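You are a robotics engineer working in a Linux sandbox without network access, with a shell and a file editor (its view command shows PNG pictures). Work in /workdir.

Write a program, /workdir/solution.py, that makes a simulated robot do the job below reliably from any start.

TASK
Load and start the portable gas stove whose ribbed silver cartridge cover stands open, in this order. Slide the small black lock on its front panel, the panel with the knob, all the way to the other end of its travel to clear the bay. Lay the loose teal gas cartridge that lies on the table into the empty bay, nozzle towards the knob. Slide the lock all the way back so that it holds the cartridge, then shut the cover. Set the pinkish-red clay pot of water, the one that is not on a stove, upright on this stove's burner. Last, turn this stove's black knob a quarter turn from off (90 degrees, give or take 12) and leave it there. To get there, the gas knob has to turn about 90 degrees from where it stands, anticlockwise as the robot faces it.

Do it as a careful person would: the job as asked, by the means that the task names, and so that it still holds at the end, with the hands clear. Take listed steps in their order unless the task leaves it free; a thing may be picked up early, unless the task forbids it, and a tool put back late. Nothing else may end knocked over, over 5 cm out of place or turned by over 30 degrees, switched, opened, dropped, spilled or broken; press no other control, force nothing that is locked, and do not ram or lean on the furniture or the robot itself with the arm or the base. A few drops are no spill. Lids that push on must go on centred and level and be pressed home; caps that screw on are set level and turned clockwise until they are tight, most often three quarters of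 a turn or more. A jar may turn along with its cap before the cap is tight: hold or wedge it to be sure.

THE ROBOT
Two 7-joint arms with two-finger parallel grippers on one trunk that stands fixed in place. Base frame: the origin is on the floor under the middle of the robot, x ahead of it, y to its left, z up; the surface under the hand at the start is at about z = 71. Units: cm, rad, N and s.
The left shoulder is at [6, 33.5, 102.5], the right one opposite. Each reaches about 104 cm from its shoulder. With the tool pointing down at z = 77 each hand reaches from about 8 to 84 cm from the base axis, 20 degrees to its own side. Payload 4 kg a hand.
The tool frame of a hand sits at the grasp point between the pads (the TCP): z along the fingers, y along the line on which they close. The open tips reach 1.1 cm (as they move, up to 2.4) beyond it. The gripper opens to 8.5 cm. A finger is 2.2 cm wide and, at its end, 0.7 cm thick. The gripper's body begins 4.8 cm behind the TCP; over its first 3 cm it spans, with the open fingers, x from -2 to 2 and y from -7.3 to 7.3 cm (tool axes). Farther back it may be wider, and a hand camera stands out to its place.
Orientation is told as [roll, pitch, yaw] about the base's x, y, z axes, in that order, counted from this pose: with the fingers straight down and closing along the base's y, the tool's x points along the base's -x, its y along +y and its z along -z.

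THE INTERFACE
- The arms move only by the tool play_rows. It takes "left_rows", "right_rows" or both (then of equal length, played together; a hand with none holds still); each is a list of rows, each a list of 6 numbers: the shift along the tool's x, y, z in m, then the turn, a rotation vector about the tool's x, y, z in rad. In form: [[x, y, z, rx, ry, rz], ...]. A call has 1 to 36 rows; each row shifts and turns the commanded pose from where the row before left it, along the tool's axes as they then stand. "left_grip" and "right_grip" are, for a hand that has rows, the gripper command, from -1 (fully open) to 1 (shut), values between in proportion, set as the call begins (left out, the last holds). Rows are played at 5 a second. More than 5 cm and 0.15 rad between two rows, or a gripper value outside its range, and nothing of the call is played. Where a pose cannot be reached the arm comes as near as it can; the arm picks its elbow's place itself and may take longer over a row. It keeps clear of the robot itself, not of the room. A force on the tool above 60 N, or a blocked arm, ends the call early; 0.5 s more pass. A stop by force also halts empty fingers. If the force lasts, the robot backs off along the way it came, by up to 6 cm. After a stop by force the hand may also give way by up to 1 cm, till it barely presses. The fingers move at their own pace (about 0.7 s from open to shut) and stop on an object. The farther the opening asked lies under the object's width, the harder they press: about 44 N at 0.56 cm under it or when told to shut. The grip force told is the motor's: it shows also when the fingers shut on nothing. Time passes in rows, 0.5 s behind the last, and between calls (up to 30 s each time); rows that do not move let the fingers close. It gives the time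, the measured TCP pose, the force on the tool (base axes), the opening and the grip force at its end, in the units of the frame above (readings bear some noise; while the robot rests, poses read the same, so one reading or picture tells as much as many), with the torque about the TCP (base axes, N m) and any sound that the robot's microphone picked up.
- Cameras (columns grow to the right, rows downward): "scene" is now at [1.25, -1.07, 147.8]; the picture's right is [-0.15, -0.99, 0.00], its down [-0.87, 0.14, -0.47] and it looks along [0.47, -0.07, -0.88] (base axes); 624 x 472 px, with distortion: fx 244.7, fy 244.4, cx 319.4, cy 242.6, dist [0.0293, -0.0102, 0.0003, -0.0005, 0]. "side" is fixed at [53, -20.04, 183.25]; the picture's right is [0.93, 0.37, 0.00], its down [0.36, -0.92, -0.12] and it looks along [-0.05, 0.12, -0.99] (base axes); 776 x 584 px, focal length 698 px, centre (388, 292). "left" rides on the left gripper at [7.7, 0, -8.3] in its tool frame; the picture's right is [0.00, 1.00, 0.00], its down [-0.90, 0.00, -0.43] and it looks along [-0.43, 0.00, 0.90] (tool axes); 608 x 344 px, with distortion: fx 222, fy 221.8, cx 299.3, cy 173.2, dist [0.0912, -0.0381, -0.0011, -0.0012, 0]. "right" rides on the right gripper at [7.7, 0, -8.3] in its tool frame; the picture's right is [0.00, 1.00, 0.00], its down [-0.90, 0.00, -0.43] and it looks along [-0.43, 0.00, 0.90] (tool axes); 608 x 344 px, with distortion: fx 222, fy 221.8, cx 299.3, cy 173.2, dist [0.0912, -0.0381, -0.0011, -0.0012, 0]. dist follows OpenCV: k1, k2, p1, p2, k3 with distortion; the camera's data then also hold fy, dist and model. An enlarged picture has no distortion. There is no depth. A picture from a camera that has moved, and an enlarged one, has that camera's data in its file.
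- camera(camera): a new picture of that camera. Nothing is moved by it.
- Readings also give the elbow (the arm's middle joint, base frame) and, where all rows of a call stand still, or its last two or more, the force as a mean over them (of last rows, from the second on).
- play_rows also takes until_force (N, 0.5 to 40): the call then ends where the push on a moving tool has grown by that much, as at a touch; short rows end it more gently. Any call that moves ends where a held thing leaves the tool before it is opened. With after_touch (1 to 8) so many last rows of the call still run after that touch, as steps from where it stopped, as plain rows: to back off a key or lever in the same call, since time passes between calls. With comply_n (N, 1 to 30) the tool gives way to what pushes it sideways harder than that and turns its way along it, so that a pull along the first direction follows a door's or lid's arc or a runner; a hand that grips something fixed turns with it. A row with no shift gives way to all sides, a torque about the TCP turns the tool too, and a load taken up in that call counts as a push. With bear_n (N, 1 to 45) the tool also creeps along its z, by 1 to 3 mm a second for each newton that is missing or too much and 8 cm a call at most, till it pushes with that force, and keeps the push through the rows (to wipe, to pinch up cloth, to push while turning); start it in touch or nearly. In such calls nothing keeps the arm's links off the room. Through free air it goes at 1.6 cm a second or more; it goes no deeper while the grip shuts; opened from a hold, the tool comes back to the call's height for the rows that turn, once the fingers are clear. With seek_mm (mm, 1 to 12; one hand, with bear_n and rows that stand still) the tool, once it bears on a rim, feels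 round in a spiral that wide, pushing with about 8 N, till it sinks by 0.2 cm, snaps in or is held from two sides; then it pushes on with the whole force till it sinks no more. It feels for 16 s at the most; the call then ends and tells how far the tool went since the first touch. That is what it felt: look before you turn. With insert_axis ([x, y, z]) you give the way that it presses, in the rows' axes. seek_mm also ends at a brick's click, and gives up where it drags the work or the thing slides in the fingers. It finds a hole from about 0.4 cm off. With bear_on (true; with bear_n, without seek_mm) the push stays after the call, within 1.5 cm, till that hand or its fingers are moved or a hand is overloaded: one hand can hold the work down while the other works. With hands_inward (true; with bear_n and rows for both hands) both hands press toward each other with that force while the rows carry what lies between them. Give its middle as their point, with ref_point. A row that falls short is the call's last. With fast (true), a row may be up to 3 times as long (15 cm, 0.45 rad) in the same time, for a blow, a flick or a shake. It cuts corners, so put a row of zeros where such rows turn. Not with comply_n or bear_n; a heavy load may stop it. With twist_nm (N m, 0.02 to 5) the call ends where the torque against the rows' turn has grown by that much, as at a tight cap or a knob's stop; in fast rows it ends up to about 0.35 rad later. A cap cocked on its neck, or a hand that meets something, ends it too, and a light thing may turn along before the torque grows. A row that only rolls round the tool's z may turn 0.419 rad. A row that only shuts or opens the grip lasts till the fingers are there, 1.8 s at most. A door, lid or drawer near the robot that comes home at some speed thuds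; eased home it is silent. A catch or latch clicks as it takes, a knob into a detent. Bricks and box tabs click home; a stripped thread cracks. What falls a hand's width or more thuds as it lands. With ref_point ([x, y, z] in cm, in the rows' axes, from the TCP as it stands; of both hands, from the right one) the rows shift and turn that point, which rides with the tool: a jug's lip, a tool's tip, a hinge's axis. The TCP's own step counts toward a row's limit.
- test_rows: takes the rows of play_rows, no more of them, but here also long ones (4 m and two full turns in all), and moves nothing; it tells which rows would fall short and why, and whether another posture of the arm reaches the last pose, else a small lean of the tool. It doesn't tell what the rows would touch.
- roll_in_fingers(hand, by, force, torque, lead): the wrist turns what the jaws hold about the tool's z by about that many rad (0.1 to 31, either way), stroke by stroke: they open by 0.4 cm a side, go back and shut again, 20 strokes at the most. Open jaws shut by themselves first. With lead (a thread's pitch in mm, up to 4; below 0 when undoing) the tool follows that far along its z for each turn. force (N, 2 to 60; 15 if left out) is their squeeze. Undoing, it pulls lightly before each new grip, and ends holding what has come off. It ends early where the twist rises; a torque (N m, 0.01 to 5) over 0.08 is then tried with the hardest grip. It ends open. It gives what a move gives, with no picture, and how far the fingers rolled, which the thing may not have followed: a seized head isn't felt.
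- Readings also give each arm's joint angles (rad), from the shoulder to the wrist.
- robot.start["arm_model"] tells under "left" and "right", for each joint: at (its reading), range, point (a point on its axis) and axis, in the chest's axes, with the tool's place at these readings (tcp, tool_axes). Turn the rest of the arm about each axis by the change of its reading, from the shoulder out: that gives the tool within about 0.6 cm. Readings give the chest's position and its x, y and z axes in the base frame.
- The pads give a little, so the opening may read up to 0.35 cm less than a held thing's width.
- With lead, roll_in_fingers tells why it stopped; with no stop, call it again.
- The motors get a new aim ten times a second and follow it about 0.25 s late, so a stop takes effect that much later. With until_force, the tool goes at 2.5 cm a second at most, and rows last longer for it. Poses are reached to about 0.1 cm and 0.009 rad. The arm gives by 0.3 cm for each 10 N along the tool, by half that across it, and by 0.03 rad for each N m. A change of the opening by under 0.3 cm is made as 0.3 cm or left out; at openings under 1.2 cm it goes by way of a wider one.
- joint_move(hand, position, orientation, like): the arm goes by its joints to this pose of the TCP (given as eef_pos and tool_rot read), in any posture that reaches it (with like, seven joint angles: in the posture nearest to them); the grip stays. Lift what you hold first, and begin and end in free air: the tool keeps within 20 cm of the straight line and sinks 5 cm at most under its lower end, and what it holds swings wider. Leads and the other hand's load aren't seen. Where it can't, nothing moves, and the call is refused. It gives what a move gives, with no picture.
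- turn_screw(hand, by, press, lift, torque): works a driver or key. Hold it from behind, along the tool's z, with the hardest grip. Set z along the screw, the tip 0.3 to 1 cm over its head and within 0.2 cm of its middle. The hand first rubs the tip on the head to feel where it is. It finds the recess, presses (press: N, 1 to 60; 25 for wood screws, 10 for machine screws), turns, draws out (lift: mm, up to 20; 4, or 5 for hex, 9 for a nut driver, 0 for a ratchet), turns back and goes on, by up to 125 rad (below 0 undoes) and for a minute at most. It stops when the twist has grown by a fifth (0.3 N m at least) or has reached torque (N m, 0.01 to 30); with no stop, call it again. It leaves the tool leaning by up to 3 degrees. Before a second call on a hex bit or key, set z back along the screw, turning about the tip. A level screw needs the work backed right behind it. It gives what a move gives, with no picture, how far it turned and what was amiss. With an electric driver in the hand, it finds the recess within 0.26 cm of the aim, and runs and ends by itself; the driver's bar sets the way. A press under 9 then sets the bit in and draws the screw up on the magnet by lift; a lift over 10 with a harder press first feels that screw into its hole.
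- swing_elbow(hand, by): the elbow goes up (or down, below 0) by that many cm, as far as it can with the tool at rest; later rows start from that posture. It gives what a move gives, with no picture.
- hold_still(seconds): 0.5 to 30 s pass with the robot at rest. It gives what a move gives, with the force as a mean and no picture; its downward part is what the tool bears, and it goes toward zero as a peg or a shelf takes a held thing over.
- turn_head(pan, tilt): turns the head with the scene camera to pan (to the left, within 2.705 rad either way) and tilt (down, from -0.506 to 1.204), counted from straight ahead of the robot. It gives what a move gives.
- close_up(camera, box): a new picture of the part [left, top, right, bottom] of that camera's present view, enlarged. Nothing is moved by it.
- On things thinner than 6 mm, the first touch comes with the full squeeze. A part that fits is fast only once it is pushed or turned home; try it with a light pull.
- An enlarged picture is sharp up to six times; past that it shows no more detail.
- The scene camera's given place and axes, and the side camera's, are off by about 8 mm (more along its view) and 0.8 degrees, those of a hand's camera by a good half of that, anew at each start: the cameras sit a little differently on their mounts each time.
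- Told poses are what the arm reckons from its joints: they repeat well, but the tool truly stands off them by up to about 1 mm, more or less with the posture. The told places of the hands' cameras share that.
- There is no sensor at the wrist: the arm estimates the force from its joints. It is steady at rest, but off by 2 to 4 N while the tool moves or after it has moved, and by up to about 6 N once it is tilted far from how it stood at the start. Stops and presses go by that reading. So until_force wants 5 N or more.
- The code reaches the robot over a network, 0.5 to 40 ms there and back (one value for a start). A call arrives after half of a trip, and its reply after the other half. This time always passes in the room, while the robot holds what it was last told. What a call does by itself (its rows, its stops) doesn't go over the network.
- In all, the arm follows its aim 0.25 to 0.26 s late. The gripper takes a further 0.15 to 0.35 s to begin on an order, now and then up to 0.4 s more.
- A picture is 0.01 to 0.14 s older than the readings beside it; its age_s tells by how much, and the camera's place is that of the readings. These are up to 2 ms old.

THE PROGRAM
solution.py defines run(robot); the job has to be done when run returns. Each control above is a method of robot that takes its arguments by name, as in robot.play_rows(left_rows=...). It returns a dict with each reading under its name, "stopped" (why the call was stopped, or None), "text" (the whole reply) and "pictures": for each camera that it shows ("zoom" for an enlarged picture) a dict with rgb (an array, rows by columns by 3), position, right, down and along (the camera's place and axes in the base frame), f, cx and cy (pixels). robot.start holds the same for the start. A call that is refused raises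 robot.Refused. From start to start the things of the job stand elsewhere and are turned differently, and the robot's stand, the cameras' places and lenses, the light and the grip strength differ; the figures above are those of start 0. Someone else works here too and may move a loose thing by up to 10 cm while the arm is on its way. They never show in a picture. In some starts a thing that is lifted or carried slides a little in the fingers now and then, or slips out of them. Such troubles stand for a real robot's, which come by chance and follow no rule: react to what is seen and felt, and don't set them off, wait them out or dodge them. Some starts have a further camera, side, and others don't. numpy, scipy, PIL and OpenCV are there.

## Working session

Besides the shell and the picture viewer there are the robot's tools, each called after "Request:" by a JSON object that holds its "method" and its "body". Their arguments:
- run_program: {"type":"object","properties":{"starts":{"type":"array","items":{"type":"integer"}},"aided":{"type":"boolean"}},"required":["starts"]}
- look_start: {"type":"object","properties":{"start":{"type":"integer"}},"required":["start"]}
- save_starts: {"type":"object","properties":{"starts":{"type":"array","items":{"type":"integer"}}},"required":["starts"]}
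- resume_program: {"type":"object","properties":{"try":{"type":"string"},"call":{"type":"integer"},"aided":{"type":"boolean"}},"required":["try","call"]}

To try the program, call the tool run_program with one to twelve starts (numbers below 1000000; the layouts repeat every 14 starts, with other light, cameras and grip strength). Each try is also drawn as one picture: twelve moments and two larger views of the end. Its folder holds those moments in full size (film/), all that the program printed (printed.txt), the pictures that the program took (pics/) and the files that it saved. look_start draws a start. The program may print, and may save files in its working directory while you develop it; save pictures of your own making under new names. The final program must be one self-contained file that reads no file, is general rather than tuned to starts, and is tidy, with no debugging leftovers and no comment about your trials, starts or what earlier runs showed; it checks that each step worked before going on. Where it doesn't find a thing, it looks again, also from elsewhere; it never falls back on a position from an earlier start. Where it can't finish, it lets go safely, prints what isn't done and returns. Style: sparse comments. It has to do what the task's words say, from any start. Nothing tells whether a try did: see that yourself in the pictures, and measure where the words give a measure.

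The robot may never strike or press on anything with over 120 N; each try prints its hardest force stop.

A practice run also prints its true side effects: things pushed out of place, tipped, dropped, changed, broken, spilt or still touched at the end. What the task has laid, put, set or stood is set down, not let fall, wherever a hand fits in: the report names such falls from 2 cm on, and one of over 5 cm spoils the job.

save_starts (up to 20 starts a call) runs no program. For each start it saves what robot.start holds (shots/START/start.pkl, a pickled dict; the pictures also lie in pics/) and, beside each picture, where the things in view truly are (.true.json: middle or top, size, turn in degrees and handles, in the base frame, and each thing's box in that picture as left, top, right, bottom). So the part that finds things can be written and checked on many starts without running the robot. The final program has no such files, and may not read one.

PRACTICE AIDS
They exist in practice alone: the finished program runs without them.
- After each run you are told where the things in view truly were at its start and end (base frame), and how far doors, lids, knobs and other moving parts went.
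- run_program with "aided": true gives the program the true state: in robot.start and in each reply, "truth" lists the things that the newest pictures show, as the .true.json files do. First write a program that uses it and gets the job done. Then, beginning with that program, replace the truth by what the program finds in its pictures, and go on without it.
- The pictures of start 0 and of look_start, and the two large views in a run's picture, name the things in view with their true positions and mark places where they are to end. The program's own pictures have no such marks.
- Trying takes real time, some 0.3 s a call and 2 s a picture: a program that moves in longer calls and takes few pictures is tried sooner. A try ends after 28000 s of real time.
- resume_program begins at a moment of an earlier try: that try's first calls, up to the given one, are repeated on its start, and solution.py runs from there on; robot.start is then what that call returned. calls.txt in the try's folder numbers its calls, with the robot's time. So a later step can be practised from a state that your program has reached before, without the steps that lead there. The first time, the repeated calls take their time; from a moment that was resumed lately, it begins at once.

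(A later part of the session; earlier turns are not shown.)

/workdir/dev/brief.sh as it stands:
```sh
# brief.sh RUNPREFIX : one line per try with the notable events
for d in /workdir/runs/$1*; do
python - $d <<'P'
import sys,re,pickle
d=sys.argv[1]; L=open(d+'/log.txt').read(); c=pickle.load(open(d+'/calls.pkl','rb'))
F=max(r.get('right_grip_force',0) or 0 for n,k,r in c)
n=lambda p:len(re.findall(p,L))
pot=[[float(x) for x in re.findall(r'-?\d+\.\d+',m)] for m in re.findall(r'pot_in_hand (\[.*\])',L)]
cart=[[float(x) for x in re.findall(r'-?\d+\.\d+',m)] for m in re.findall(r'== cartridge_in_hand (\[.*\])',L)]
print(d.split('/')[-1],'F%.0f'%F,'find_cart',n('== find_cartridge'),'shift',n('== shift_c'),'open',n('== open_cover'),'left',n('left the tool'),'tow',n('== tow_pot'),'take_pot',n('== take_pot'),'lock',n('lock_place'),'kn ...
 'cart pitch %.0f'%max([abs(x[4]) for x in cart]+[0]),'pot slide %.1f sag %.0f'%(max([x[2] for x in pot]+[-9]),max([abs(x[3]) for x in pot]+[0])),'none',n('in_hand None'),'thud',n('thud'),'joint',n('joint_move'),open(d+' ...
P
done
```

Request:
{"method": "run_program", "body": {"starts": [401,402,403,404,405,406,407,408,409,410,411,412]}}

```text
start 401: the program ran to its end; ended at 238 s after 168 calls; force stops 0; side effects: none; picture: runs/058_start401/film.png
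truly, at the start (base frame, cm): cartridge lock middle [43.9, 6.1, 78.2], slid to 4.2 (shut 0.0, open 4.2); gas cartridge middle [52.8, -17.0, 74.2], turned -90.0 degrees; first stove cartridge bay top [51.1, 4.2, 72.9], turned -86.0 degrees; cartridge cover middle [51.8, -4.2, 77.3], turned to 100.0 degrees (shut 0.0, open 100.0); clay pot middle [92.1, -8.9, 74.5], turned -1.0 degrees; first stove burner top [48.7, 21.2, 80.9], turned -86.0 degrees; gas knob middle [36.0, 2.9, 76.1], turned to 0.0 degrees (shut 0.0, open 100.0); wind guard middle [48.7, 21.2, 80.9], turned -86.0 degrees; gas stove middle [49.0, 16.4, 76.0], turned -86.0 degrees; folded hand towel middle [46.1, 43.1, 72.2], its own corners [[36.7, 48.3, 71.3], [36.6, 47.5, 71.9], [35.7, 46.6, 72.4], [37.3, 48.3, 73.0]], 27% lying open
truly, at the end (base frame, cm): cartridge lock middle [43.9, 6.1, 78.2], slid to 4.2 (shut 0.0, open 4.2); gas cartridge middle [51.3, 4.7, 76.2], turned -86.0 degrees; first stove cartridge bay top [51.1, 4.2, 72.9], turned -86.0 degrees; cartridge cover middle [51.2, 2.7, 78.9], turned to -0.0 degrees (shut 0.0, open 100.0); clay pot middle [49.0, 21.4, 84.4], turned -6.0 degrees; first stove burner top [48.7, 21.2, 80.9], turned -86.0 degrees; gas knob middle [36.0, 2.9, 76.1], turned to 92.6 degrees (shut 0.0, open 100.0); wooden pestle middle [48.1, 67.2, 85.1], turned -100.0 degrees; folded hand towel middle [46.1, 43.1, 72.2], its own corners [[36.7, 48.3, 71.3], [36.6, 47.5, 71.9], [35.7, 46.6, 72.4], [37.3, 48.3, 73.0]], 27% lying open; wind guard middle [48.7, 21.2, 80.9], turned -86.0 degrees; wooden mortar middle [46.7, 70.4, 79.4], turned -50.0 degrees
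truly, parts that move: cartridge lock slides from 0 (shut) to 42 (open) mm: 42 at the start, -0 to 42 on the way, 42 at the end; cartridge cover turns from 0 (shut) to 100 (open) degrees: 100 at the start, -0 to 100 on the way, -0 at the end; gas knob turns from 0 (shut) to 100 (open) degrees: 0 at the start, 0 to 92.6 on the way, 92.6 at the end
Interrupted: stopped in row 4 (right hand): the held thing left the tool; the commanded pose is now the measured one
Done.

start 402: the program ran to its end; ended at 228 s after 152 calls; force stops 0; side effects: none; picture: runs/058_start402/film.png
truly, at the start (base frame, cm): cartridge lock middle [48.9, 6.1, 78.2], slid to 4.2 (shut 0.0, open 4.2); gas cartridge middle [57.8, -17.0, 74.2], turned -90.0 degrees; first stove cartridge bay top [56.1, 4.2, 72.9], turned -86.0 degrees; cartridge cover middle [56.8, -4.2, 77.3], turned to 100.0 degrees (shut 0.0, open 100.0); clay pot middle [89.2, -23.4, 74.5], turned 44.0 degrees; first stove burner top [53.7, 21.2, 80.9], turned -86.0 degrees; gas knob middle [41.0, 2.9, 76.1], turned to 0.0 degrees (shut 0.0, open 100.0); wind guard middle [53.7, 21.2, 80.9], turned -86.0 degrees; gas stove middle [54.0, 16.4, 76.0], turned -86.0 degrees; folded hand towel middle [51.1, 43.1, 72.2], its own corners [[41.7, 48.3, 71.3], [41.6, 47.5, 71.9], [40.7, 46.6, 72.4], [42.3, 48.3, 73.0]], 27% lying open
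truly, at the end (base frame, cm): cartridge lock middle [48.9, 6.1, 78.2], slid to 4.2 (shut 0.0, open 4.2); gas cartridge middle [55.8, 4.6, 76.2], turned -85.0 degrees; first stove cartridge bay top [56.1, 4.2, 72.9], turned -86.0 degrees; cartridge cover middle [56.2, 2.7, 78.9], turned to -0.0 degrees (shut 0.0, open 100.0); clay pot middle [53.8, 21.1, 84.4], turned 108.0 degrees; first stove burner top [53.7, 21.2, 80.9], turned -86.0 degrees; gas knob middle [41.0, 2.9, 76.1], turned to 91.3 degrees (shut 0.0, open 100.0); wooden pestle middle [53.1, 67.2, 85.1], turned -100.0 degrees; folded hand towel middle [51.1, 43.1, 72.2], its own corners [[41.7, 48.3, 71.3], [41.6, 47.5, 71.9], [40.7, 46.6, 72.4], [42.3, 48.3, 73.0]], 27% lying open; wind guard middle [53.7, 21.2, 80.9], turned -86.0 degrees; wooden mortar middle [51.7, 70.4, 79.4], turned -50.0 degrees
truly, parts that move: cartridge lock slides from 0 (shut) to 42 (open) mm: 42 at the start, -0 to 42 on the way, 42 at the end; cartridge cover turns from 0 (shut) to 100 (open) degrees: 100 at the start, -0 to 100 on the way, -0 at the end; gas knob turns from 0 (shut) to 100 (open) degrees: 0 at the start, 0 to 91.3 on the way, 91.3 at the end
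Done.

start 403: the program ran to its end; ended at 221 s after 151 calls; force stops 0; side effects: none; picture: runs/058_start403/film.png
truly, at the start (base frame, cm): cartridge lock middle [43.9, 6.1, 78.2], slid to 4.2 (shut 0.0, open 4.2); gas cartridge middle [52.8, -17.0, 74.2], turned -90.0 degrees; first stove cartridge bay top [51.1, 4.2, 72.9], turned -86.0 degrees; cartridge cover middle [51.8, -4.2, 77.3], turned to 100.0 degrees (shut 0.0, open 100.0); clay pot middle [90.4, -13.7, 74.5], turned -80.0 degrees; first stove burner top [48.7, 21.2, 80.9], turned -86.0 degrees; gas knob middle [36.0, 2.9, 76.1], turned to 0.0 degrees (shut 0.0, open 100.0); wind guard middle [48.7, 21.2, 80.9], turned -86.0 degrees; gas stove middle [49.0, 16.4, 76.0], turned -86.0 degrees; folded hand towel middle [46.1, 43.1, 72.2], its own corners [[36.7, 48.3, 71.3], [36.6, 47.5, 71.9], [35.7, 46.6, 72.4], [37.3, 48.3, 73.0]], 27% lying open
truly, at the end (base frame, cm): cartridge lock middle [43.9, 6.1, 78.2], slid to 4.2 (shut 0.0, open 4.2); gas cartridge middle [51.3, 4.2, 76.2], turned -86.0 degrees; first stove cartridge bay top [51.1, 4.2, 72.9], turned -86.0 degrees; cartridge cover middle [51.2, 2.7, 78.9], turned to -0.0 degrees (shut 0.0, open 100.0); clay pot middle [48.7, 21.4, 84.4], turned -72.0 degrees; first stove burner top [48.7, 21.2, 80.9], turned -86.0 degrees; gas knob middle [36.0, 2.9, 76.1], turned to 90.6 degrees (shut 0.0, open 100.0); wooden pestle middle [48.1, 67.2, 85.1], turned -100.0 degrees; folded hand towel middle [46.1, 43.1, 72.2], its own corners [[36.7, 48.3, 71.3], [36.6, 47.5, 71.9], [35.7, 46.6, 72.4], [37.3, 48.3, 73.0]], 27% lying open; wind guard middle [48.7, 21.2, 80.9], turned -86.0 degrees; wooden mortar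 middle [46.7, 70.4, 79.4], turned -50.0 degrees
truly, parts that move: cartridge lock slides from 0 (shut) to 42 (open) mm: 42 at the start, -0 to 42 on the way, 42 at the end; cartridge cover turns from 0 (shut) to 100 (open) degrees: 100 at the start, -0 to 100 on the way, -0 at the end; gas knob turns from 0 (shut) to 100 (open) degrees: 0 at the start, 0 to 90.6 on the way, 90.6 at the end
Done.

start 404: the program ran to its end; ended at 225 s after 155 calls; force stops 0; side effects: none; picture: runs/058_start404/film.png
truly, at the start (base frame, cm): cartridge lock middle [43.9, 6.1, 78.2], slid to 4.2 (shut 0.0, open 4.2); gas cartridge middle [52.8, -17.0, 74.2], turned -90.0 degrees; first stove cartridge bay top [51.1, 4.2, 72.9], turned -86.0 degrees; cartridge cover middle [51.8, -4.2, 77.3], turned to 100.0 degrees (shut 0.0, open 100.0); clay pot middle [84.0, -25.3, 74.5], turned -117.0 degrees; first stove burner top [48.7, 21.2, 80.9], turned -86.0 degrees; gas knob middle [36.0, 2.9, 76.1], turned to 0.0 degrees (shut 0.0, open 100.0); wind guard middle [48.7, 21.2, 80.9], turned -86.0 degrees; gas stove middle [49.0, 16.4, 76.0], turned -86.0 degrees; folded hand towel middle [46.1, 43.1, 72.2], its own corners [[36.7, 48.3, 71.3], [36.6, 47.5, 71.9], [35.7, 46.6, 72.4], [37.3, 48.3, 73.0]], 27% lying open
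truly, at the end (base frame, cm): cartridge lock middle [43.9, 6.1, 78.2], slid to 4.2 (shut 0.0, open 4.2); gas cartridge middle [51.5, 4.2, 76.1], turned -83.0 degrees; first stove cartridge bay top [51.1, 4.2, 72.9], turned -85.0 degrees; cartridge cover middle [51.2, 2.7, 78.9], turned to -0.0 degrees (shut 0.0, open 100.0); clay pot middle [48.7, 21.2, 84.4], turned -72.0 degrees; first stove burner top [48.7, 21.2, 80.9], turned -85.0 degrees; gas knob middle [36.0, 2.9, 76.1], turned to 90.9 degrees (shut 0.0, open 100.0); wooden pestle middle [48.1, 67.2, 85.1], turned -100.0 degrees; folded hand towel middle [46.1, 43.1, 72.2], its own corners [[36.7, 48.3, 71.3], [36.6, 47.5, 71.9], [35.7, 46.6, 72.4], [37.3, 48.3, 73.0]], 27% lying open; wind guard middle [48.7, 21.2, 80.9], turned -85.0 degrees; wooden mortar middle [46.7, 70.4, 79.4], turned -50.0 degrees
truly, parts that move: cartridge lock slides from 0 (shut) to 42 (open) mm: 42 at the start, -0 to 42 on the way, 42 at the end; cartridge cover turns from 0 (shut) to 100 (open) degrees: 100 at the start, -0 to 100 on the way, -0 at the end; gas knob turns from 0 (shut) to 100 (open) degrees: 0 at the start, 0 to 91 on the way, 90.9 at the end
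Done.

start 405: the program ran to its end; ended at 250 s after 171 calls; force stops 0; side effects: none; picture: runs/058_start405/film.png
truly, at the start (base frame, cm): cartridge lock middle [48.9, 6.1, 78.2], slid to 4.2 (shut 0.0, open 4.2); gas cartridge middle [57.9, -17.0, 74.2], turned -90.0 degrees; first stove cartridge bay top [56.1, 4.2, 72.9], turned -85.0 degrees; cartridge cover middle [56.8, -4.2, 77.3], turned to 100.0 degrees (shut 0.0, open 100.0); clay pot middle [84.8, -17.1, 74.5], turned 8.0 degrees; first stove burner top [53.7, 21.2, 80.9], turned -85.0 degrees; gas knob middle [41.0, 2.9, 76.1], turned to 0.0 degrees (shut 0.0, open 100.0); wind guard middle [53.7, 21.2, 80.9], turned -85.0 degrees; gas stove middle [54.0, 16.4, 76.0], turned -85.0 degrees
truly, at the end (base frame, cm): cartridge lock middle [48.9, 6.1, 78.2], slid to 4.2 (shut 0.0, open 4.2); gas cartridge middle [56.1, 3.9, 76.2], turned -85.0 degrees; first stove cartridge bay top [56.1, 4.2, 72.9], turned -86.0 degrees; cartridge cover middle [56.2, 2.7, 78.9], turned to -0.0 degrees (shut 0.0, open 100.0); clay pot middle [54.0, 21.2, 84.4], turned -6.0 degrees; first stove burner top [53.7, 21.2, 80.9], turned -86.0 degrees; gas knob middle [41.0, 2.9, 76.1], turned to 91.2 degrees (shut 0.0, open 100.0); wooden pestle middle [53.1, 67.2, 85.1], turned -100.0 degrees; folded hand towel middle [51.1, 43.1, 72.2], its own corners [[41.7, 48.3, 71.3], [41.6, 47.5, 71.9], [40.7, 46.6, 72.4], [42.3, 48.4, 73.0]], 27% lying open; wind guard middle [53.7, 21.2, 80.9], turned -86.0 degrees; wooden mortar middle [51.7, 70.4, 79.4], turned -50.0 degrees
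truly, parts that move: cartridge lock slides from 0 (shut) to 42 (open) mm: 42 at the start, -0 to 42 on the way, 42 at the end; cartridge cover turns from 0 (shut) to 100 (open) degrees: 100 at the start, -0 to 100 on the way, -0 at the end; gas knob turns from 0 (shut) to 100 (open) degrees: 0 at the start, 0 to 91.2 on the way, 91.2 at the end
Interrupted: stopped in row 4 (right hand): the held thing left the tool; the commanded pose is now the measured one
Done.

start 406: the program ran to its end; ended at 195 s after 135 calls; force stops 0; side effects: none; picture: runs/058_start406/film.png
truly, at the start (base frame, cm): cartridge lock middle [43.9, 6.1, 78.2], slid to 4.2 (shut 0.0, open 4.2); gas cartridge middle [52.8, -17.0, 74.2], turned -90.0 degrees; first stove cartridge bay top [51.1, 4.2, 72.9], turned -86.0 degrees; cartridge cover middle [51.8, -4.2, 77.3], turned to 100.0 degrees (shut 0.0, open 100.0); clay pot middle [81.6, -16.5, 74.5], turned -175.0 degrees; first stove burner top [48.7, 21.2, 80.9], turned -86.0 degrees; gas knob middle [36.0, 2.9, 76.1], turned to 0.0 degrees (shut 0.0, open 100.0); wind guard middle [48.7, 21.2, 80.9], turned -86.0 degrees; gas stove middle [49.0, 16.4, 76.0], turned -86.0 degrees
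truly, at the end (base frame, cm): cartridge lock middle [43.9, 6.1, 78.2], slid to 4.2 (shut 0.0, open 4.2); gas cartridge middle [51.8, 4.3, 76.2], turned -86.0 degrees; first stove cartridge bay top [51.1, 4.2, 72.9], turned -86.0 degrees; cartridge cover middle [51.2, 2.7, 78.9], turned to -0.0 degrees (shut 0.0, open 100.0); clay pot middle [48.8, 21.3, 84.4], turned -179.0 degrees; first stove burner top [48.7, 21.2, 80.9], turned -86.0 degrees; gas knob middle [36.0, 2.9, 76.1], turned to 91.6 degrees (shut 0.0, open 100.0); wooden pestle middle [48.1, 67.2, 85.1], turned -100.0 degrees; folded hand towel middle [46.1, 43.1, 72.2], its own corners [[36.7, 48.3, 71.3], [36.6, 47.5, 71.9], [35.7, 46.6, 72.4], [37.3, 48.3, 73.0]], 27% lying open; wind guard middle [48.7, 21.2, 80.9], turned -86.0 degrees; wooden mortar middle [46.7, 70.4, 79.4], turned -50.0 degrees
truly, parts that move: cartridge lock slides from 0 (shut) to 42 (open) mm: 42 at the start, -0 to 42 on the way, 42 at the end; cartridge cover turns from 0 (shut) to 100 (open) degrees: 100 at the start, -0 to 100 on the way, -0 at the end; gas knob turns from 0 (shut) to 100 (open) degrees: 0 at the start, 0 to 91.6 on the way, 91.6 at the end
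Done.

start 407: the program ran to its end; ended at 285 s after 183 calls; force stops 0; side effects: spilled 7 ml or g; something was spilt; picture: runs/058_start407/film.png
truly, at the start (base frame, cm): cartridge lock middle [38.9, 11.1, 78.2], slid to 4.2 (shut 0.0, open 4.2); gas cartridge middle [47.8, -12.0, 74.2], turned -90.0 degrees; first stove cartridge bay top [46.1, 9.2, 72.9], turned -86.0 degrees; cartridge cover middle [46.8, 0.8, 77.3], turned to 100.0 degrees (shut 0.0, open 100.0); clay pot middle [84.1, -15.3, 74.5], turned 48.0 degrees; first stove burner top [43.7, 26.2, 80.9], turned -86.0 degrees; gas knob middle [31.0, 7.9, 76.1], turned to 0.0 degrees (shut 0.0, open 100.0); wind guard middle [43.7, 26.2, 80.9], turned -86.0 degrees; gas stove middle [44.0, 21.4, 76.0], turned -86.0 degrees; folded hand towel middle [41.1, 48.1, 72.2], its own corners [[31.7, 53.3, 71.3], [31.6, 52.5, 71.9], [30.7, 51.6, 72.4], [32.3, 53.3, 73.0]], 27% lying open
truly, at the end (base frame, cm): cartridge lock middle [38.9, 11.1, 78.2], slid to 4.2 (shut 0.0, open 4.2); gas cartridge middle [46.2, 9.6, 76.2], turned -86.0 degrees; first stove cartridge bay top [46.1, 9.2, 72.9], turned -86.0 degrees; cartridge cover middle [46.2, 7.7, 78.9], turned to -0.0 degrees (shut 0.0, open 100.0); clay pot middle [43.9, 26.3, 84.4], turned 108.0 degrees; first stove burner top [43.7, 26.2, 80.9], turned -86.0 degrees; gas knob middle [31.0, 7.9, 76.1], turned to 91.3 degrees (shut 0.0, open 100.0); wind guard middle [43.7, 26.2, 80.9], turned -86.0 degrees; wooden pestle middle [43.1, 72.2, 85.1], turned -100.0 degrees; folded hand towel middle [41.1, 48.1, 72.2], its own corners [[31.7, 53.3, 71.3], [31.6, 52.5, 71.9], [30.7, 51.6, 72.4], [32.3, 53.3,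 73.0]], 27% lying open; gas stove middle [44.0, 21.4, 76.0], turned -86.0 degrees
truly, parts that move: cartridge lock slides from 0 (shut) to 42 (open) mm: 42 at the start, -0 to 42 on the way, 42 at the end; cartridge cover turns from 0 (shut) to 100 (open) degrees: 100 at the start, -0 to 100 on the way, -0 at the end; gas knob turns from 0 (shut) to 100 (open) degrees: 0 at the start, 0 to 91.3 on the way, 91.3 at the end
Done.

start 408: the program ran to its end; ended at 203 s after 135 calls; force stops 0; side effects: none; picture: runs/058_start408/film.png
truly, at the start (base frame, cm): cartridge lock middle [38.9, 6.1, 78.2], slid to 4.2 (shut 0.0, open 4.2); gas cartridge middle [47.8, -17.0, 74.2], turned -90.0 degrees; first stove cartridge bay top [46.1, 4.2, 72.9], turned -86.0 degrees; cartridge cover middle [46.8, -4.2, 77.3], turned to 100.0 degrees (shut 0.0, open 100.0); clay pot middle [82.1, -16.6, 74.5], turned -143.0 degrees; first stove burner top [43.7, 21.2, 80.9], turned -86.0 degrees; gas knob middle [31.0, 2.9, 76.1], turned to 0.0 degrees (shut 0.0, open 100.0); wind guard middle [43.7, 21.2, 80.9], turned -86.0 degrees; gas stove middle [44.0, 16.4, 76.0], turned -86.0 degrees; folded hand towel middle [41.1, 43.1, 72.2], its own corners [[31.7, 48.3, 71.3], [31.6, 47.5, 71.9], [30.7, 46.6, 72.4], [32.3, 48.3, 73.0]], 27% lying open
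truly, at the end (base frame, cm): cartridge lock middle [38.9, 6.1, 78.2], slid to 4.2 (shut 0.0, open 4.2); gas cartridge middle [45.8, 4.6, 76.2], turned -86.0 degrees; first stove cartridge bay top [46.1, 4.2, 72.9], turned -86.0 degrees; cartridge cover middle [46.2, 2.7, 78.9], turned to -0.0 degrees (shut 0.0, open 100.0); clay pot middle [43.8, 21.1, 84.4], turned -72.0 degrees; first stove burner top [43.7, 21.2, 80.9], turned -86.0 degrees; gas knob middle [31.0, 2.9, 76.1], turned to 91.2 degrees (shut 0.0, open 100.0); wooden pestle middle [43.1, 67.2, 85.1], turned -100.0 degrees; folded hand towel middle [41.1, 43.1, 72.2], its own corners [[31.7, 48.3, 71.3], [31.6, 47.5, 71.9], [30.7, 46.6, 72.4], [32.3, 48.3, 73.0]], 27% lying open; wind guard middle [43.7, 21.2, 80.9], turned -86.0 degrees; wooden mortar middle [41.7, 70.4, 79.4], turned -50.0 degrees
truly, parts that move: cartridge lock slides from 0 (shut) to 42 (open) mm: 42 at the start, -0 to 42 on the way, 42 at the end; cartridge cover turns from 0 (shut) to 100 (open) degrees: 100 at the start, -0 to 100 on the way, -0 at the end; gas knob turns from 0 (shut) to 100 (open) degrees: 0 at the start, 0 to 91.2 on the way, 91.2 at the end
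Done.

start 409: the program ran to its end; ended at 197 s after 135 calls; force stops 0; side effects: none; picture: runs/058_start409/film.png
truly, at the start (base frame, cm): cartridge lock middle [38.9, 11.1, 78.2], slid to 4.2 (shut 0.0, open 4.2); gas cartridge middle [47.8, -12.0, 74.2], turned -90.0 degrees; first stove cartridge bay top [46.1, 9.2, 72.9], turned -86.0 degrees; cartridge cover middle [46.8, 0.8, 77.3], turned to 100.0 degrees (shut 0.0, open 100.0); clay pot middle [80.1, -14.2, 74.5], turned -83.0 degrees; first stove burner top [43.7, 26.2, 80.9], turned -86.0 degrees; gas knob middle [31.0, 7.9, 76.1], turned to 0.0 degrees (shut 0.0, open 100.0); wind guard middle [43.7, 26.2, 80.9], turned -86.0 degrees; gas stove middle [44.0, 21.4, 76.0], turned -86.0 degrees; folded hand towel middle [41.1, 48.1, 72.2], its own corners [[31.7, 53.3, 71.3], [31.6, 52.5, 71.9], [30.7, 51.6, 72.4], [32.3, 53.3, 73.0]], 27% lying open
truly, at the end (base frame, cm): cartridge lock middle [38.9, 11.1, 78.2], slid to 4.2 (shut 0.0, open 4.2); gas cartridge middle [46.2, 8.9, 76.2], turned -86.0 degrees; first stove cartridge bay top [46.1, 9.2, 72.9], turned -85.0 degrees; cartridge cover middle [46.2, 7.7, 78.9], turned to -0.0 degrees (shut 0.0, open 100.0); clay pot middle [43.8, 26.1, 84.4], turned -71.0 degrees; first stove burner top [43.7, 26.2, 80.9], turned -85.0 degrees; gas knob middle [31.0, 7.9, 76.1], turned to 89.7 degrees (shut 0.0, open 100.0); wind guard middle [43.7, 26.2, 80.9], turned -85.0 degrees; wooden pestle middle [43.1, 72.2, 85.1], turned -100.0 degrees; folded hand towel middle [41.1, 48.1, 72.2], its own corners [[31.7, 53.3, 71.3], [31.6, 52.5, 71.9], [30.7, 51.6, 72.4], [32.3, 53.3, 73.0]], 27% lying open; gas stove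 middle [44.0, 21.4, 76.0], turned -85.0 degrees
truly, parts that move: cartridge lock slides from 0 (shut) to 42 (open) mm: 42 at the start, -0 to 42 on the way, 42 at the end; cartridge cover turns from 0 (shut) to 100 (open) degrees: 100 at the start, -0 to 100 on the way, -0 at the end; gas knob turns from 0 (shut) to 100 (open) degrees: 0 at the start, 0 to 89.7 on the way, 89.7 at the end
Done.

start 410: the program ran to its end; ended at 226 s after 155 calls; force stops 0; side effects: none; picture: runs/058_start410/film.png
truly, at the start (base frame, cm): cartridge lock middle [43.9, 6.1, 78.2], slid to 4.2 (shut 0.0, open 4.2); gas cartridge middle [52.9, -17.0, 74.2], turned -90.0 degrees; first stove cartridge bay top [51.1, 4.2, 72.9], turned -85.0 degrees; cartridge cover middle [51.8, -4.2, 77.3], turned to 100.0 degrees (shut 0.0, open 100.0); clay pot middle [90.9, -0.3, 74.5], turned -78.0 degrees; first stove burner top [48.7, 21.2, 80.9], turned -85.0 degrees; gas knob middle [36.0, 2.9, 76.1], turned to 0.0 degrees (shut 0.0, open 100.0); wind guard middle [48.7, 21.2, 80.9], turned -85.0 degrees; gas stove middle [49.0, 16.4, 76.0], turned -85.0 degrees; folded hand towel middle [46.1, 43.1, 72.2], its own corners [[36.7, 48.3, 71.3], [36.6, 47.5, 71.9], [35.7, 46.6, 72.4], [37.3, 48.4, 73.0]], 27% lying open
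truly, at the end (base frame, cm): cartridge lock middle [43.9, 6.1, 78.2], slid to 4.2 (shut 0.0, open 4.2); gas cartridge middle [51.1, 3.9, 76.2], turned -85.0 degrees; first stove cartridge bay top [51.1, 4.2, 72.9], turned -85.0 degrees; cartridge cover middle [51.2, 2.7, 78.9], turned to -0.0 degrees (shut 0.0, open 100.0); clay pot middle [49.0, 21.4, 84.4], turned -63.0 degrees; first stove burner top [48.7, 21.2, 80.9], turned -85.0 degrees; gas knob middle [36.0, 2.9, 76.1], turned to 92.6 degrees (shut 0.0, open 100.0); wooden pestle middle [48.1, 67.2, 85.1], turned -100.0 degrees; folded hand towel middle [46.1, 43.1, 72.2], its own corners [[36.7, 48.3, 71.3], [36.6, 47.5, 71.9], [35.7, 46.6, 72.4], [37.3, 48.4, 73.0]], 27% lying open; wind guard middle [48.7, 21.2, 80.9], turned -86.0 degrees; wooden mortar middle [46.7, 70.4, 79.4], turned -50.0 degrees
truly, parts that move: cartridge lock slides from 0 (shut) to 42 (open) mm: 42 at the start, -0 to 42 on the way, 42 at the end; cartridge cover turns from 0 (shut) to 100 (open) degrees: 100 at the start, -0 to 100 on the way, -0 at the end; gas knob turns from 0 (shut) to 100 (open) degrees: 0 at the start, 0 to 92.8 on the way, 92.6 at the end
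Done.

start 411: the program ran to its end; ended at 219 s after 155 calls; force stops 0; side effects: none; picture: runs/058_start411/film.png
truly, at the start (base frame, cm): cartridge lock middle [43.9, 1.1, 78.2], slid to 4.2 (shut 0.0, open 4.2); gas cartridge middle [52.8, -22.0, 74.2], turned -90.0 degrees; first stove cartridge bay top [51.1, -0.8, 72.9], turned -86.0 degrees; cartridge cover middle [51.8, -9.2, 77.3], turned to 100.0 degrees (shut 0.0, open 100.0); clay pot middle [89.8, -7.0, 74.5], turned -174.0 degrees; first stove burner top [48.7, 16.2, 80.9], turned -86.0 degrees; gas knob middle [36.0, -2.1, 76.1], turned to 0.0 degrees (shut 0.0, open 100.0); wind guard middle [48.7, 16.2, 80.9], turned -86.0 degrees; gas stove middle [49.0, 11.4, 76.0], turned -86.0 degrees; folded hand towel middle [46.1, 38.1, 72.2], its own corners [[36.7, 43.3, 71.3], [36.6, 42.5, 71.9], [35.7, 41.6, 72.4], [37.3, 43.3, 73.0]], 27% lying open
truly, at the end (base frame, cm): cartridge lock middle [43.9, 1.1, 78.2], slid to 4.2 (shut 0.0, open 4.2); gas cartridge middle [51.6, -0.9, 76.2], turned -84.0 degrees; first stove cartridge bay top [51.1, -0.8, 72.9], turned -85.0 degrees; cartridge cover middle [51.2, -2.3, 78.9], turned to -0.0 degrees (shut 0.0, open 100.0); clay pot middle [49.2, 16.5, 84.4], turned 173.0 degrees; first stove burner top [48.7, 16.2, 80.9], turned -85.0 degrees; gas knob middle [36.0, -2.1, 76.1], turned to 88.9 degrees (shut 0.0, open 100.0); wooden mortar middle [46.7, 65.4, 79.4], turned -50.0 degrees; folded hand towel middle [46.1, 38.1, 72.2], its own corners [[36.7, 43.3, 71.3], [36.6, 42.5, 71.9], [35.7, 41.6, 72.4], [37.3, 43.3, 73.0]], 27% lying open; chopping board middle [48.1, 62.5, 72.9], turned -90.0 degrees; wind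 guard middle [48.7, 16.2, 80.9], turned -85.0 degrees
truly, parts that move: cartridge lock slides from 0 (shut) to 42 (open) mm: 42 at the start, -0 to 42 on the way, 42 at the end; cartridge cover turns from 0 (shut) to 100 (open) degrees: 100 at the start, -0 to 100 on the way, -0 at the end; gas knob turns from 0 (shut) to 100 (open) degrees: 0 at the start, 0 to 88.9 on the way, 88.9 at the end
Done.

start 412: the program ran to its end; ended at 220 s after 151 calls; force stops 0; side effects: none; picture: runs/058_start412/film.png
truly, at the start (base frame, cm): cartridge lock middle [43.9, 11.1, 78.2], slid to 4.2 (shut 0.0, open 4.2); gas cartridge middle [52.8, -12.0, 74.2], turned -90.0 degrees; first stove cartridge bay top [51.1, 9.2, 72.9], turned -86.0 degrees; cartridge cover middle [51.8, 0.8, 77.3], turned to 100.0 degrees (shut 0.0, open 100.0); clay pot middle [88.4, -17.5, 74.5], turned -151.0 degrees; first stove burner top [48.7, 26.2, 80.9], turned -86.0 degrees; gas knob middle [36.0, 7.9, 76.1], turned to 0.0 degrees (shut 0.0, open 100.0); wind guard middle [48.7, 26.2, 80.9], turned -86.0 degrees; gas stove middle [49.0, 21.4, 76.0], turned -86.0 degrees; folded hand towel middle [46.1, 48.1, 72.2], its own corners [[36.7, 53.3, 71.3], [36.6, 52.5, 71.9], [35.7, 51.6, 72.4], [37.3, 53.3, 73.0]], 27% lying open
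truly, at the end (base frame, cm): cartridge lock middle [43.9, 11.1, 78.2], slid to 4.2 (shut 0.0, open 4.2); gas cartridge middle [51.3, 9.4, 76.2], turned -86.0 degrees; first stove cartridge bay top [51.1, 9.2, 72.9], turned -86.0 degrees; cartridge cover middle [51.2, 7.7, 78.9], turned to -0.0 degrees (shut 0.0, open 100.0); clay pot middle [48.9, 26.2, 84.4], turned -166.0 degrees; first stove burner top [48.7, 26.2, 80.9], turned -86.0 degrees; gas knob middle [36.0, 7.9, 76.1], turned to 89.6 degrees (shut 0.0, open 100.0); wind guard middle [48.7, 26.2, 80.9], turned -86.0 degrees; wooden pestle middle [48.1, 72.2, 85.1], turned -100.0 degrees; folded hand towel middle [46.1, 48.1, 72.2], its own corners [[36.7, 53.3, 71.3], [36.6, 52.5, 71.9], [35.7, 51.6, 72.4], [37.3, 53.3, 73.0]], 27% lying open; gas stove middle [49.0, 21.4, 76.0], turned -86.0 degrees
truly, parts that move: cartridge lock slides from 0 (shut) to 42 (open) mm: 42 at the start, -0 to 42 on the way, 42 at the end; cartridge cover turns from 0 (shut) to 100 (open) degrees: 100 at the start, -0 to 100 on the way, -0 at the end; gas knob turns from 0 (shut) to 100 (open) degrees: 0 at the start, 0 to 89.7 on the way, 89.6 at the end
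Done.
```

```bash
cd /workdir; sh dev/brief.sh 058; W=200 ./lg 058_start407 "== shut_cover" 140
```

```text
058_start401 F32 find_cart 2 shift 0 open 0 left 1 tow 1 take_pot 2 lock 6 knob 1 cart pitch 1 pot slide 0.0 sag 2 none 0 thud 1 joint 0 Done.
058_start402 F34 find_cart 1 shift 0 open 0 left 0 tow 1 take_pot 2 lock 5 knob 1 cart pitch 0 pot slide -0.2 sag 1 none 0 thud 1 joint 0 Done.
058_start403 F29 find_cart 1 shift 0 open 0 left 0 tow 1 take_pot 2 lock 5 knob 1 cart pitch 0 pot slide -0.1 sag 0 none 0 thud 1 joint 0 Done.
058_start404 F43 find_cart 1 shift 0 open 0 left 0 tow 1 take_pot 2 lock 5 knob 1 cart pitch 0 pot slide -0.2 sag 1 none 0 thud 1 joint 0 Done.
058_start405 F43 find_cart 2 shift 0 open 0 left 1 tow 1 take_pot 2 lock 6 knob 1 cart pitch 2 pot slide 0.6 sag 2 none 0 thud 1 joint 0 Done.
058_start406 F26 find_cart 1 shift 0 open 0 left 0 tow 0 take_pot 1 lock 5 knob 1 cart pitch 1 pot slide 0.2 sag 1 none 0 thud 1 joint 0 Done.
058_start407 F23 find_cart 1 shift 0 open 0 left 0 tow 1 take_pot 3 lock 5 knob 1 cart pitch 3 pot slide 0.8 sag 27 none 0 thud 1 joint 0 Done.
058_start408 F33 find_cart 1 shift 0 open 0 left 0 tow 0 take_pot 1 lock 5 knob 1 cart pitch 4 pot slide -0.1 sag 1 none 0 thud 1 joint 0 Done.
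058_start409 F39 find_cart 1 shift 0 open 0 left 0 tow 0 take_pot 1 lock 5 knob 1 cart pitch 2 pot slide -0.1 sag 0 none 0 thud 1 joint 0 Done.
058_start410 F28 find_cart 1 shift 0 open 0 left 0 tow 1 take_pot 2 lock 5 knob 1 cart pitch 1 pot slide -0.0 sag 1 none 0 thud 1 joint 0 Done.
058_start411 F27 find_cart 1 shift 0 open 0 left 0 tow 1 take_pot 2 lock 5 knob 1 cart pitch 2 pot slide -0.1 sag 1 none 0 thud 1 joint 0 Done.
058_start412 F31 find_cart 1 shift 0 open 0 left 0 tow 1 take_pot 2 lock 5 knob 1 cart pitch 0 pot slide 0.3 sag 2 none 0 thud 1 joint 0 Done.
109.1 #80 == shut_cover None
109.1 #81   camera scene
113.6 #83   rows 19 {g -1.0} [73.63, -17.86, 98.55] F [0.5, 1.6, -1.3] w 8.47 
113.6 #84   camera right
113.6 #84 see_pot [83.96 -15.22 70.93 | 0.0 0.0 47.4]
113.6 #84 == view_pot [83.96 -15.22 70.93 | 0.0 0.0 47.4]
113.6 #84 == find_pot [83.96 -15.22 70.93 | 0.0 0.0 47.4]
119.6 #87   rows 24 {g 0.10} [71.91, -13.03, 93.99] F [1.5, 1.5, 0.0] w 3.77 
121.2 #88   rows 5  [71.83, -13.08, 84.11] F [1.6, 1.0, -0.8] w 3.77 
121.2 #89   camera right
121.2 #89 fit_pose ([84.22 -15.25 71.01 | 0.0 0.0 48.5] 0.85)
121.2 #89 == pot_still_there True
125.8 #90   rows 13 {uf: 9} [75.25, -13.7, 75.89] F [3.1, 0.7, -0.4] w 3.77 
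125.8 #91   camera right
125.8 #91 fit_pose ([84.25 -15.31 71.00 | 0.0 0.0 45.9] 0.64)
125.8 #91 == pot_still_there True
127.3 #92   rows 1 {g 1.0} [75.21, -13.81, 75.77] F [3.6, -1.2, -0.6] w 0.87 
127.3 #92 == take_pot True
130.2 #93   rows 8  [69.33, -15.63, 75.8] F [2.1, 0.4, -0.9] w 0.81 
132.2 #94   rows 1 {g 0.10} [69.37, -15.57, 75.88] F [1.8, 1.7, 0.3] w 3.8 
134.6 #95   rows 9  [65.78, -15.03, 84.08] F [1.5, 0.9, -1.5] w 3.8 
134.6 #95 == let_go None
134.6 #95 == tow_pot None
134.6 #96   camera scene
136.2 #97   rows 5  [65.75, -15.04, 94.0] F [1.5, 2.1, -2.2] w 3.8 
141.3 #99   rows 23  [50.08, -36.02, 103.07] F [0.6, 2.0, 0.2] w 3.8 
142.7 #100   turn_head {'pan': -0.5, 'tilt': 0.95}
142.7 #101   camera scene
145.7 #103   rows 11 {g -1.0} [70.26, -19.13, 99.74] F [1.8, 0.9, -0.2] w 8.53 
145.7 #104   camera right
145.7 #104 see_pot [78.40 -16.23 70.95 | 0.0 0.0 53.6]
145.7 #104 == view_pot [78.40 -16.23 70.95 | 0.0 0.0 53.6]
145.7 #104 == find_pot [78.40 -16.23 70.95 | 0.0 0.0 53.6]
151.6 #107   rows 24 {g 0.10} [66.94, -14.15, 93.95] F [1.4, 2.2, 0.1] w 3.8 
153.1 #108   rows 5  [66.89, -14.24, 84.41] F [1.0, 2.5, -0.6] w 3.8 
153.1 #109   camera right
153.1 #109 fit_pose ([78.64 -16.25 71.08 | 0.0 0.0 54.3] 0.96)
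153.1 #109 == pot_still_there True
157.9 #110   rows 13 {uf: 9} [69.71, -14.73, 75.83] F [2.5, 1.3, -1.3] w 3.8 
157.9 #111   camera right
157.9 #111 fit_pose ([78.67 -16.30 71.00 | 0.0 0.0 54.2] 0.70)
157.9 #111 == pot_still_there True
159.4 #112   rows 1 {g 1.0} [69.76, -14.74, 75.85] F [4.5, 0.8, -1.6] w 0.81 
159.4 #112 == take_pot True
161.5 #113   rows 7  [69.55, -14.68, 77.83] F [1.7, 0.3, -8.1] w 0.81 
161.5 #114   camera right
161.5 #114 pot_in_hand [-0.05 0.13 -0.12 | -0.3 -0.4 -0.8]
165.5 #115   rows 16  [69.76, -14.68, 94.95] F [1.6, 1.3, -8.4] w 2.52 
165.5 #116   camera right
165.5 #116 pot_in_hand [-0.05 0.07 0.83 | 26.9 -1.6 -1.2]
170.0 #117   rows 12  [69.1, -14.56, 95.74] F [5.4, 1.1, -9.1] w 2.52 
170.0 #117 == carry_pot None
179.9 #118   rows 35 {uf: 10} [69.14, -14.46, 76.47] F [4.3, 2.5, -5.3] w 2.52 STOP 35 touch
181.8 #119   rows 1 {g 0.10} [69.05, -14.4, 76.38] F [3.1, 2.0, -0.3] w 3.8 
184.1 #120   rows 9  [62.63, -13.54, 82.64] F [1.6, 2.6, -0.2] w 3.8 
184.1 #120 == let_go None
184.1 #120 == put_back None
185.8 #121   rows 6  [62.73, -13.57, 94.01] F [1.2, 2.3, -0.3] w 3.8 
191.4 #123   rows 25 {g -1.0} [33.12, 23.7, 107.46] F [1.5, 2.8, -1.2] w 8.53 
191.4 #124   camera right
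191.4 #124 see_pot None
191.4 #124 == view_pot None
191.4 #125   camera scene
196.9 #127   rows 24  [50.17, -36.03, 103.33] F [2.1, 0.7, 0.3] w 8.53 
197.9 #128   turn_head {'pan': -0.5, 'tilt': 0.95}
197.9 #129   camera scene
200.8 #131   rows 11 {g -1.0} [70.3, -19.09, 99.76] F [1.0, 1.3, 1.0] w 8.53 
200.8 #132   camera right
200.8 #132 see_pot [78.17 -16.02 70.93 | 0.0 0.0 54.1]
200.8 #132 == view_pot [78.17 -16.02 70.93 | 0.0 0.0 54.1]
200.8 #132 == find_pot [78.17 -16.02 70.93 | 0.0 0.0 54.1]
206.9 #135   rows 25 {g 0.10} [66.61, -13.97, 93.93] F [2.7, 2.2, -0.7] w 3.77 
208.4 #136   rows 5  [66.73, -13.93, 84.3] F [0.9, 0.3, -0.2] w 3.77 
208.4 #137   camera right
208.4 #137 fit_pose ([78.45 -16.02 71.08 | 0.0 0.0 54.7] 0.95)
208.4 #137 == pot_still_there True
213.2 #138   rows 13 {uf: 9} [69.51, -14.51, 75.86] F [3.5, 1.5, 0.1] w 3.77 
213.2 #139   camera right
213.2 #139 fit_pose ([78.49 -16.07 70.97 | 0.0 0.0 54.6] 0.71)
213.2 #139 == pot_still_there True
214.6 #140   rows 1 {g 1.0} [69.56, -14.52, 75.9] F [5.0, 1.7, -0.3] w 0.75 
214.6 #140 == take_pot True
216.5 #141   rows 7  [69.42, -14.48, 77.72] F [2.0, 2.1, -7.1] w 0.81 
216.5 #142   camera right
216.5 #142 pot_in_hand [-0.01 0.10 -0.00 | -0.6 -0.6 -0.3]
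221.3 #143   rows 17  [69.46, -14.38, 95.15] F [4.8, 1.5, -8.5] w 0.81 
221.3 #144   camera right
221.3 #144 pot_in_hand [-0.04 0.12 -0.20 | -0.1 0.3 -0.6]
227.9 #145   rows 30  [37.41, 20.18, 94.94] F [1.6, 1.7, -8.6] w 0.72 
227.9 #146   camera right
227.9 #146 pot_in_hand [0.11 0.09 -0.18 | -1.2 0.9 -0.2]
230.8 #147   rows 10  [37.52, 20.08, 88.56] F [0.7, 1.6, -7.8] w 0.72 
230.8 #148   camera right
230.8 #148 pot_in_hand [0.08 -0.01 0.07 | -2.1 0.9 -0.1]
234.3 #149   rows 13 {uf: 11} [37.44, 20.14, 86.07] F [2.3, 3.5, -2.6] w 0.67 STOP 13 touch
236.8 #150   rows 1 {g 0.10} [37.43, 20.12, 86.08] F [2.8, 2.8, 2.1] w 3.77 
239.1 #151   rows 9  [35.46, 18.37, 94.62] F [1.6, 0.4, 0.3] w 3.77 
239.1 #151 == let_go None
239.1 #151 == carry_pot None
242.5 #153   rows 14 {g -1.0} [33.19, 23.87, 107.38] F [0.7, 1.5, 0.2] w 8.53 
242.5 #154   camera right
242.5 #154 see_pot [43.54 26.28 80.94 | 0.0 0.0 109.4]
242.5 #154 == view_pot [43.54 26.28 80.94 | 0.0 0.0 109.4]
242.5 #154 == set_pot None
245.5 #156   rows 9 {g -1.0} [24.48, 11.43, 93.96] F [1.9, 0.9, -0.9] w 8.53 
247.0 #157   rows 5  [24.33, 11.45, 84.94] F [1.6, 1.7, -1.7] w 8.53 
247.0 #158   camera right
247.0 #158 fit_pose ([45.04 9.21 71.00 | 0.0 0.0 4.8] 1.00)
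247.0 #158 knob_angle 0.44
247.0 #158 == read_knob 0.44
248.6 #159   rows 5  [24.32, 11.5, 94.0] F [2.1, 1.9, -0.7] w 8.53 
250.0 #161   rows 4 {g 1.0} [27.83, 4.98, 94.03] F [2.6, 1.4, 1.0] w 0.0 
251.5 #162   rows 5  [27.77, 4.97, 84.93] F [0.8, 1.4, 0.2] w 0.0 
254.5 #163   rows 8 {uf: 8} [29.07, 5.49, 80.22] F [3.0, 2.7, 0.9] w 0.0 
257.2 #164   rows 11  [28.78, 8.65, 79.43] F [1.4, 1.4, 4.5] w 0.0 
258.9 #165   rows 6  [28.56, 6.78, 80.77] F [1.5, 0.9, 0.1] w 0.0 
258.9 #165 == push_knob None
260.3 #166   rows 1 {g -0.36} [28.56, 6.76, 80.76] F [1.5, 0.3, 0.4] w 5.77 
260.3 #167   camera right
260.3 #167 knob_angle 74.84
262.8 #168   rows 7 {uf: 10} [29.46, 7.65, 76.94] F [1.9, 2.8, 1.0] w 5.77 
264.5 #169   rows 1 {g 1.0} [29.46, 7.61, 76.94] F [2.8, 3.3, 1.2] w 4.61 
267.8 #170   rows 14  [29.44, 7.87, 77.0] F [0.2, -1.2, -1.5] w 4.61 
268.9 #171   rows 1 {g -0.36} [29.51, 7.97, 77.1] F [1.7, 2.0, -1.2] w 5.83 
270.9 #172   rows 7  [27.88, 8.04, 82.86] F [0.8, 3.1, 0.3] w 5.83 
270.9 #172 == twist_knob None
270.9 #172 == turn_knob None
272.4 #173   rows 5  [27.91, 8.03, 94.02] F [1.2, 2.3, -0.4] w 5.83 
273.6 #175   rows 3 {g -1.0} [24.3, 11.51, 93.89] F [2.4, 2.5, -1.4] w 8.53 
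275.1 #176   rows 5  [24.31, 11.46, 85.01] F [2.2, 1.5, -0.9] w 8.53 
275.1 #177   camera right
275.1 #177 fit_pose ([45.02 9.19 71.01 | 0.0 0.0 4.8] 1.00)
275.1 #177 knob_angle 94.22
275.1 #177 == read_knob 94.22
276.7 #178   rows 5  [24.23, 11.47, 93.98] F [0.7, 0.5, -0.5] w 8.53 
278.5 #180   rows 6 {g -1.0} [24.68, 24.82, 95.26] F [0.8, 0.6, -2.0] w 8.53 
278.5 #181   camera right
278.5 #181 flame_seen 377
278.5 #181 == burning True
278.5 #181 == light None
```

```bash
cd /workdir; for p in 03 04 05; do sh dev/brief.sh $p 2>/dev/null; done | awk '{print $1,$2,$(NF-13),$(NF-12),$(NF-11),$(NF-10),$(NF-9),$(NF-8),$(NF-7),$NF}' | grep -v "slide -9" | sort -k2,2 | head -120; ls dev
```

```text
043_start211 F21 pitch 2 pot slide 1.8 sag 6 Done.
044_start211 F21 none 0 thud 0 joint 1 Refused: moved
050_start211 F21 pitch 2 pot slide 0.0 sag 0 Done.
052_start211 F21 pitch 1 pot slide -0.1 sag 1 Done.
054_start211 F21 none 0 thud 1 joint 1 Refused: moved
037_start7 F22 0 thud 0 joint 0 tab [(-8.3, -0.09])]
045_start211 F22 -208 1.48 F21 t3 z74.7 | 1.48 t4
050_start102 F22 pitch 29 pot slide 0.4 sag 1 Done.
051_start102 F22 0 Stopped: the cartridge was not found. t
057_start102 F22 pitch 2 pot slide 0.3 sag 1 Done.
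052_start102 F23 pitch 2 pot slide 0.3 sag 2 Done.
058_start407 F23 pitch 3 pot slide 0.8 sag 27 Done.
035_start7 F24 joint 0 pad [-0.06 -0.05 0.04] [[-6.4, 2
036_start7 F24 -9.0 sag 0 none 0 thud 1 False
040_start7 F24 -9.0 sag 0 none 0 thud 5 76.0]
043_start207 F24 pitch 7 pot slide 0.1 sag 1 Done.
046_start207 F24 0.64 F24 t1 [ 0.1 0.2 -0.1] 0.1]
048_start207 F24 sag 0 none 0 thud 0 joint 24.0
049_start207 F24 [0.1 0.2 0.1] | 216.3 0.81 F23 21
050_start207 F24 pitch 1 pot slide 0.3 sag 3 Done.
051_start207 F24 pitch 1 pot slide -0.2 sag 1 Done.
056_start307 F25 pitch 1 pot slide -0.1 sag 1 Done.
057_start307 F25 pitch 3 pot slide 0.3 sag 4 Done.
043_start203 F26 pitch 1 pot slide 0.1 sag 1 Done.
058_start406 F26 pitch 1 pot slide 0.2 sag 1 Done.
058_start411 F27 pitch 2 pot slide -0.1 sag 1 Done.
058_start410 F28 pitch 1 pot slide -0.0 sag 1 Done.
058_start403 F29 pitch 0 pot slide -0.1 sag 0 Done.
050_start213 F30 pitch 1 pot slide -0.0 sag 1 Done.
051_start108 F30 pitch 1 pot slide 0.1 sag 1 Done.
056_start309 F30 pitch 1 pot slide 0.0 sag 1 Done.
056_start312 F30 pitch 1 pot slide -0.1 sag 1 Done.
058_start412 F31 pitch 0 pot slide 0.3 sag 2 Done.
058_start401 F32 pitch 1 pot slide 0.0 sag 2 Done.
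043_start205 F33 pitch 1 pot slide 0.1 sag 1 Done.
043_start206 F33 pitch 1 pot slide -0.1 sag 1 Done.
043_start210 F33 pitch 1 pot slide 0.2 sag 1 Done.
056_start302 F33 pitch 0 pot slide -0.2 sag 1 Done.
056_start310 F33 pitch 2 pot slide -0.2 sag 1 Done.
058_start408 F33 pitch 4 pot slide -0.1 sag 1 Done.
043_start204 F34 pitch 1 pot slide 0.1 sag 1 Done.
043_start208 F34 pitch 9 pot slide -0.1 sag 1 Done.
056_start308 F34 pitch 1 pot slide 0.2 sag 1 Done.
058_start402 F34 pitch 0 pot slide -0.2 sag 1 Done.
043_start201 F36 pitch 1 pot slide 0.1 sag 1 Done.
043_start202 F36 pitch 0 pot slide 0.3 sag 2 Done.
056_start306 F36 pitch 1 pot slide -0.2 sag 1 Done.
043_start212 F37 pitch 1 pot slide 0.2 sag 2 Done.
056_start301 F37 pitch 0 pot slide -0.2 sag 1 Done.
050_start217 F38 pitch 1 pot slide -0.1 sag 1 Done.
056_start311 F38 pitch 1 pot slide 0.2 sag 8 Done.
057_start311 F38 pitch 2 pot slide -0.1 sag 0 Done.
050_start216 F39 pitch 0 pot slide 0.2 sag 1 Done.
058_start409 F39 pitch 2 pot slide -0.1 sag 0 Done.
056_start305 F40 pitch 0 pot slide -0.2 sag 1 Done.
050_start214 F43 pitch 2 pot slide -0.1 sag 2 Done.
056_start303 F43 pitch 1 pot slide 0.4 sag 2 Done.
057_start303 F43 pitch 0 pot slide 0.5 sag 2 Done.
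058_start404 F43 pitch 0 pot slide -0.2 sag 1 Done.
058_start405 F43 pitch 2 pot slide 0.6 sag 2 Done.
050_start215 F44 pitch 2 pot slide 0.1 sag 1 Done.
056_start304 F44 pitch 2 pot slide -0.2 sag 0 Done.
043_start209 F46 pitch 2 pot slide 0.1 sag 2 Done.
base.py
brief.sh
cal_pot.py
cal_stove.py
drop.py
e0.py
e1.py
e2.py
e3.py
e4.py
e5.py
fit2d.py
geo.py
kin.py
m2.py
model.py
mont.py
p1.py
p2.py
p3.py
potcases.py
r.py
sag.py
scen.py
slide.py
t1.py
t2.py
tcart.py
tq.py
views.py
```

```bash
cd /workdir; ls runs/058_start407 runs/058_start407/pics | head -100; grep -n "" runs/058_start407/calls.txt | sed -n 108,122p | cut -c1-200
```

```text
runs/058_start407:
calls.pkl
calls.txt
film
film.png
log.txt
pics
printed.txt
solution.py

runs/058_start407/pics:
000_left.json
000_left.png
000_right.json
000_right.png
000_scene.json
000_scene.png
000_side.json
000_side.png
007_right.json
007_right.png
009_right.json
009_right.png
010_scene.json
010_scene.png
014_right.json
014_right.png
017_right.json
017_right.png
022_right.json
022_right.png
026_right.json
026_right.png
040_right.json
040_right.png
043_right.json
043_right.png
049_right.json
049_right.png
054_right.json
054_right.png
057_right.json
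057_right.png
059_right.json
059_right.png
062_right.json
062_right.png
072_right.json
072_right.png
086_right.json
086_right.png
096_right.json
096_right.png
097_scene.json
097_scene.png
100_right.json
100_right.png
106_right.json
106_right.png
108_right.json
108_right.png
115_scene.json
115_scene.png
121_scene.json
121_scene.png
124_right.json
124_right.png
130_right.json
130_right.png
132_right.json
132_right.png
136_right.json
136_right.png
138_right.json
138_right.png
149_right.json
149_right.png
150_scene.json
150_scene.png
154_scene.json
154_scene.png
157_right.json
157_right.png
163_right.json
163_right.png
165_right.json
165_right.png
168_right.json
168_right.png
171_right.json
171_right.png
173_right.json
173_right.png
175_right.json
175_right.png
182_right.json
182_right.png
187_right.json
187_right.png
197_right.json
108:108 153.1 s play_rows
109:109 153.2 s camera
110:110 157.9 s play_rows
111:111 158.0 s camera
112:112 159.4 s play_rows
113:113 161.5 s play_rows
114:114 161.5 s camera
115:115 165.5 s play_rows
116:116 165.5 s camera
117:117 170.0 s play_rows
118:118 179.9 s play_rows
119:119 181.8 s play_rows
120:120 184.1 s play_rows
121:121 185.8 s play_rows
122:122 185.9 s test_rows
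```

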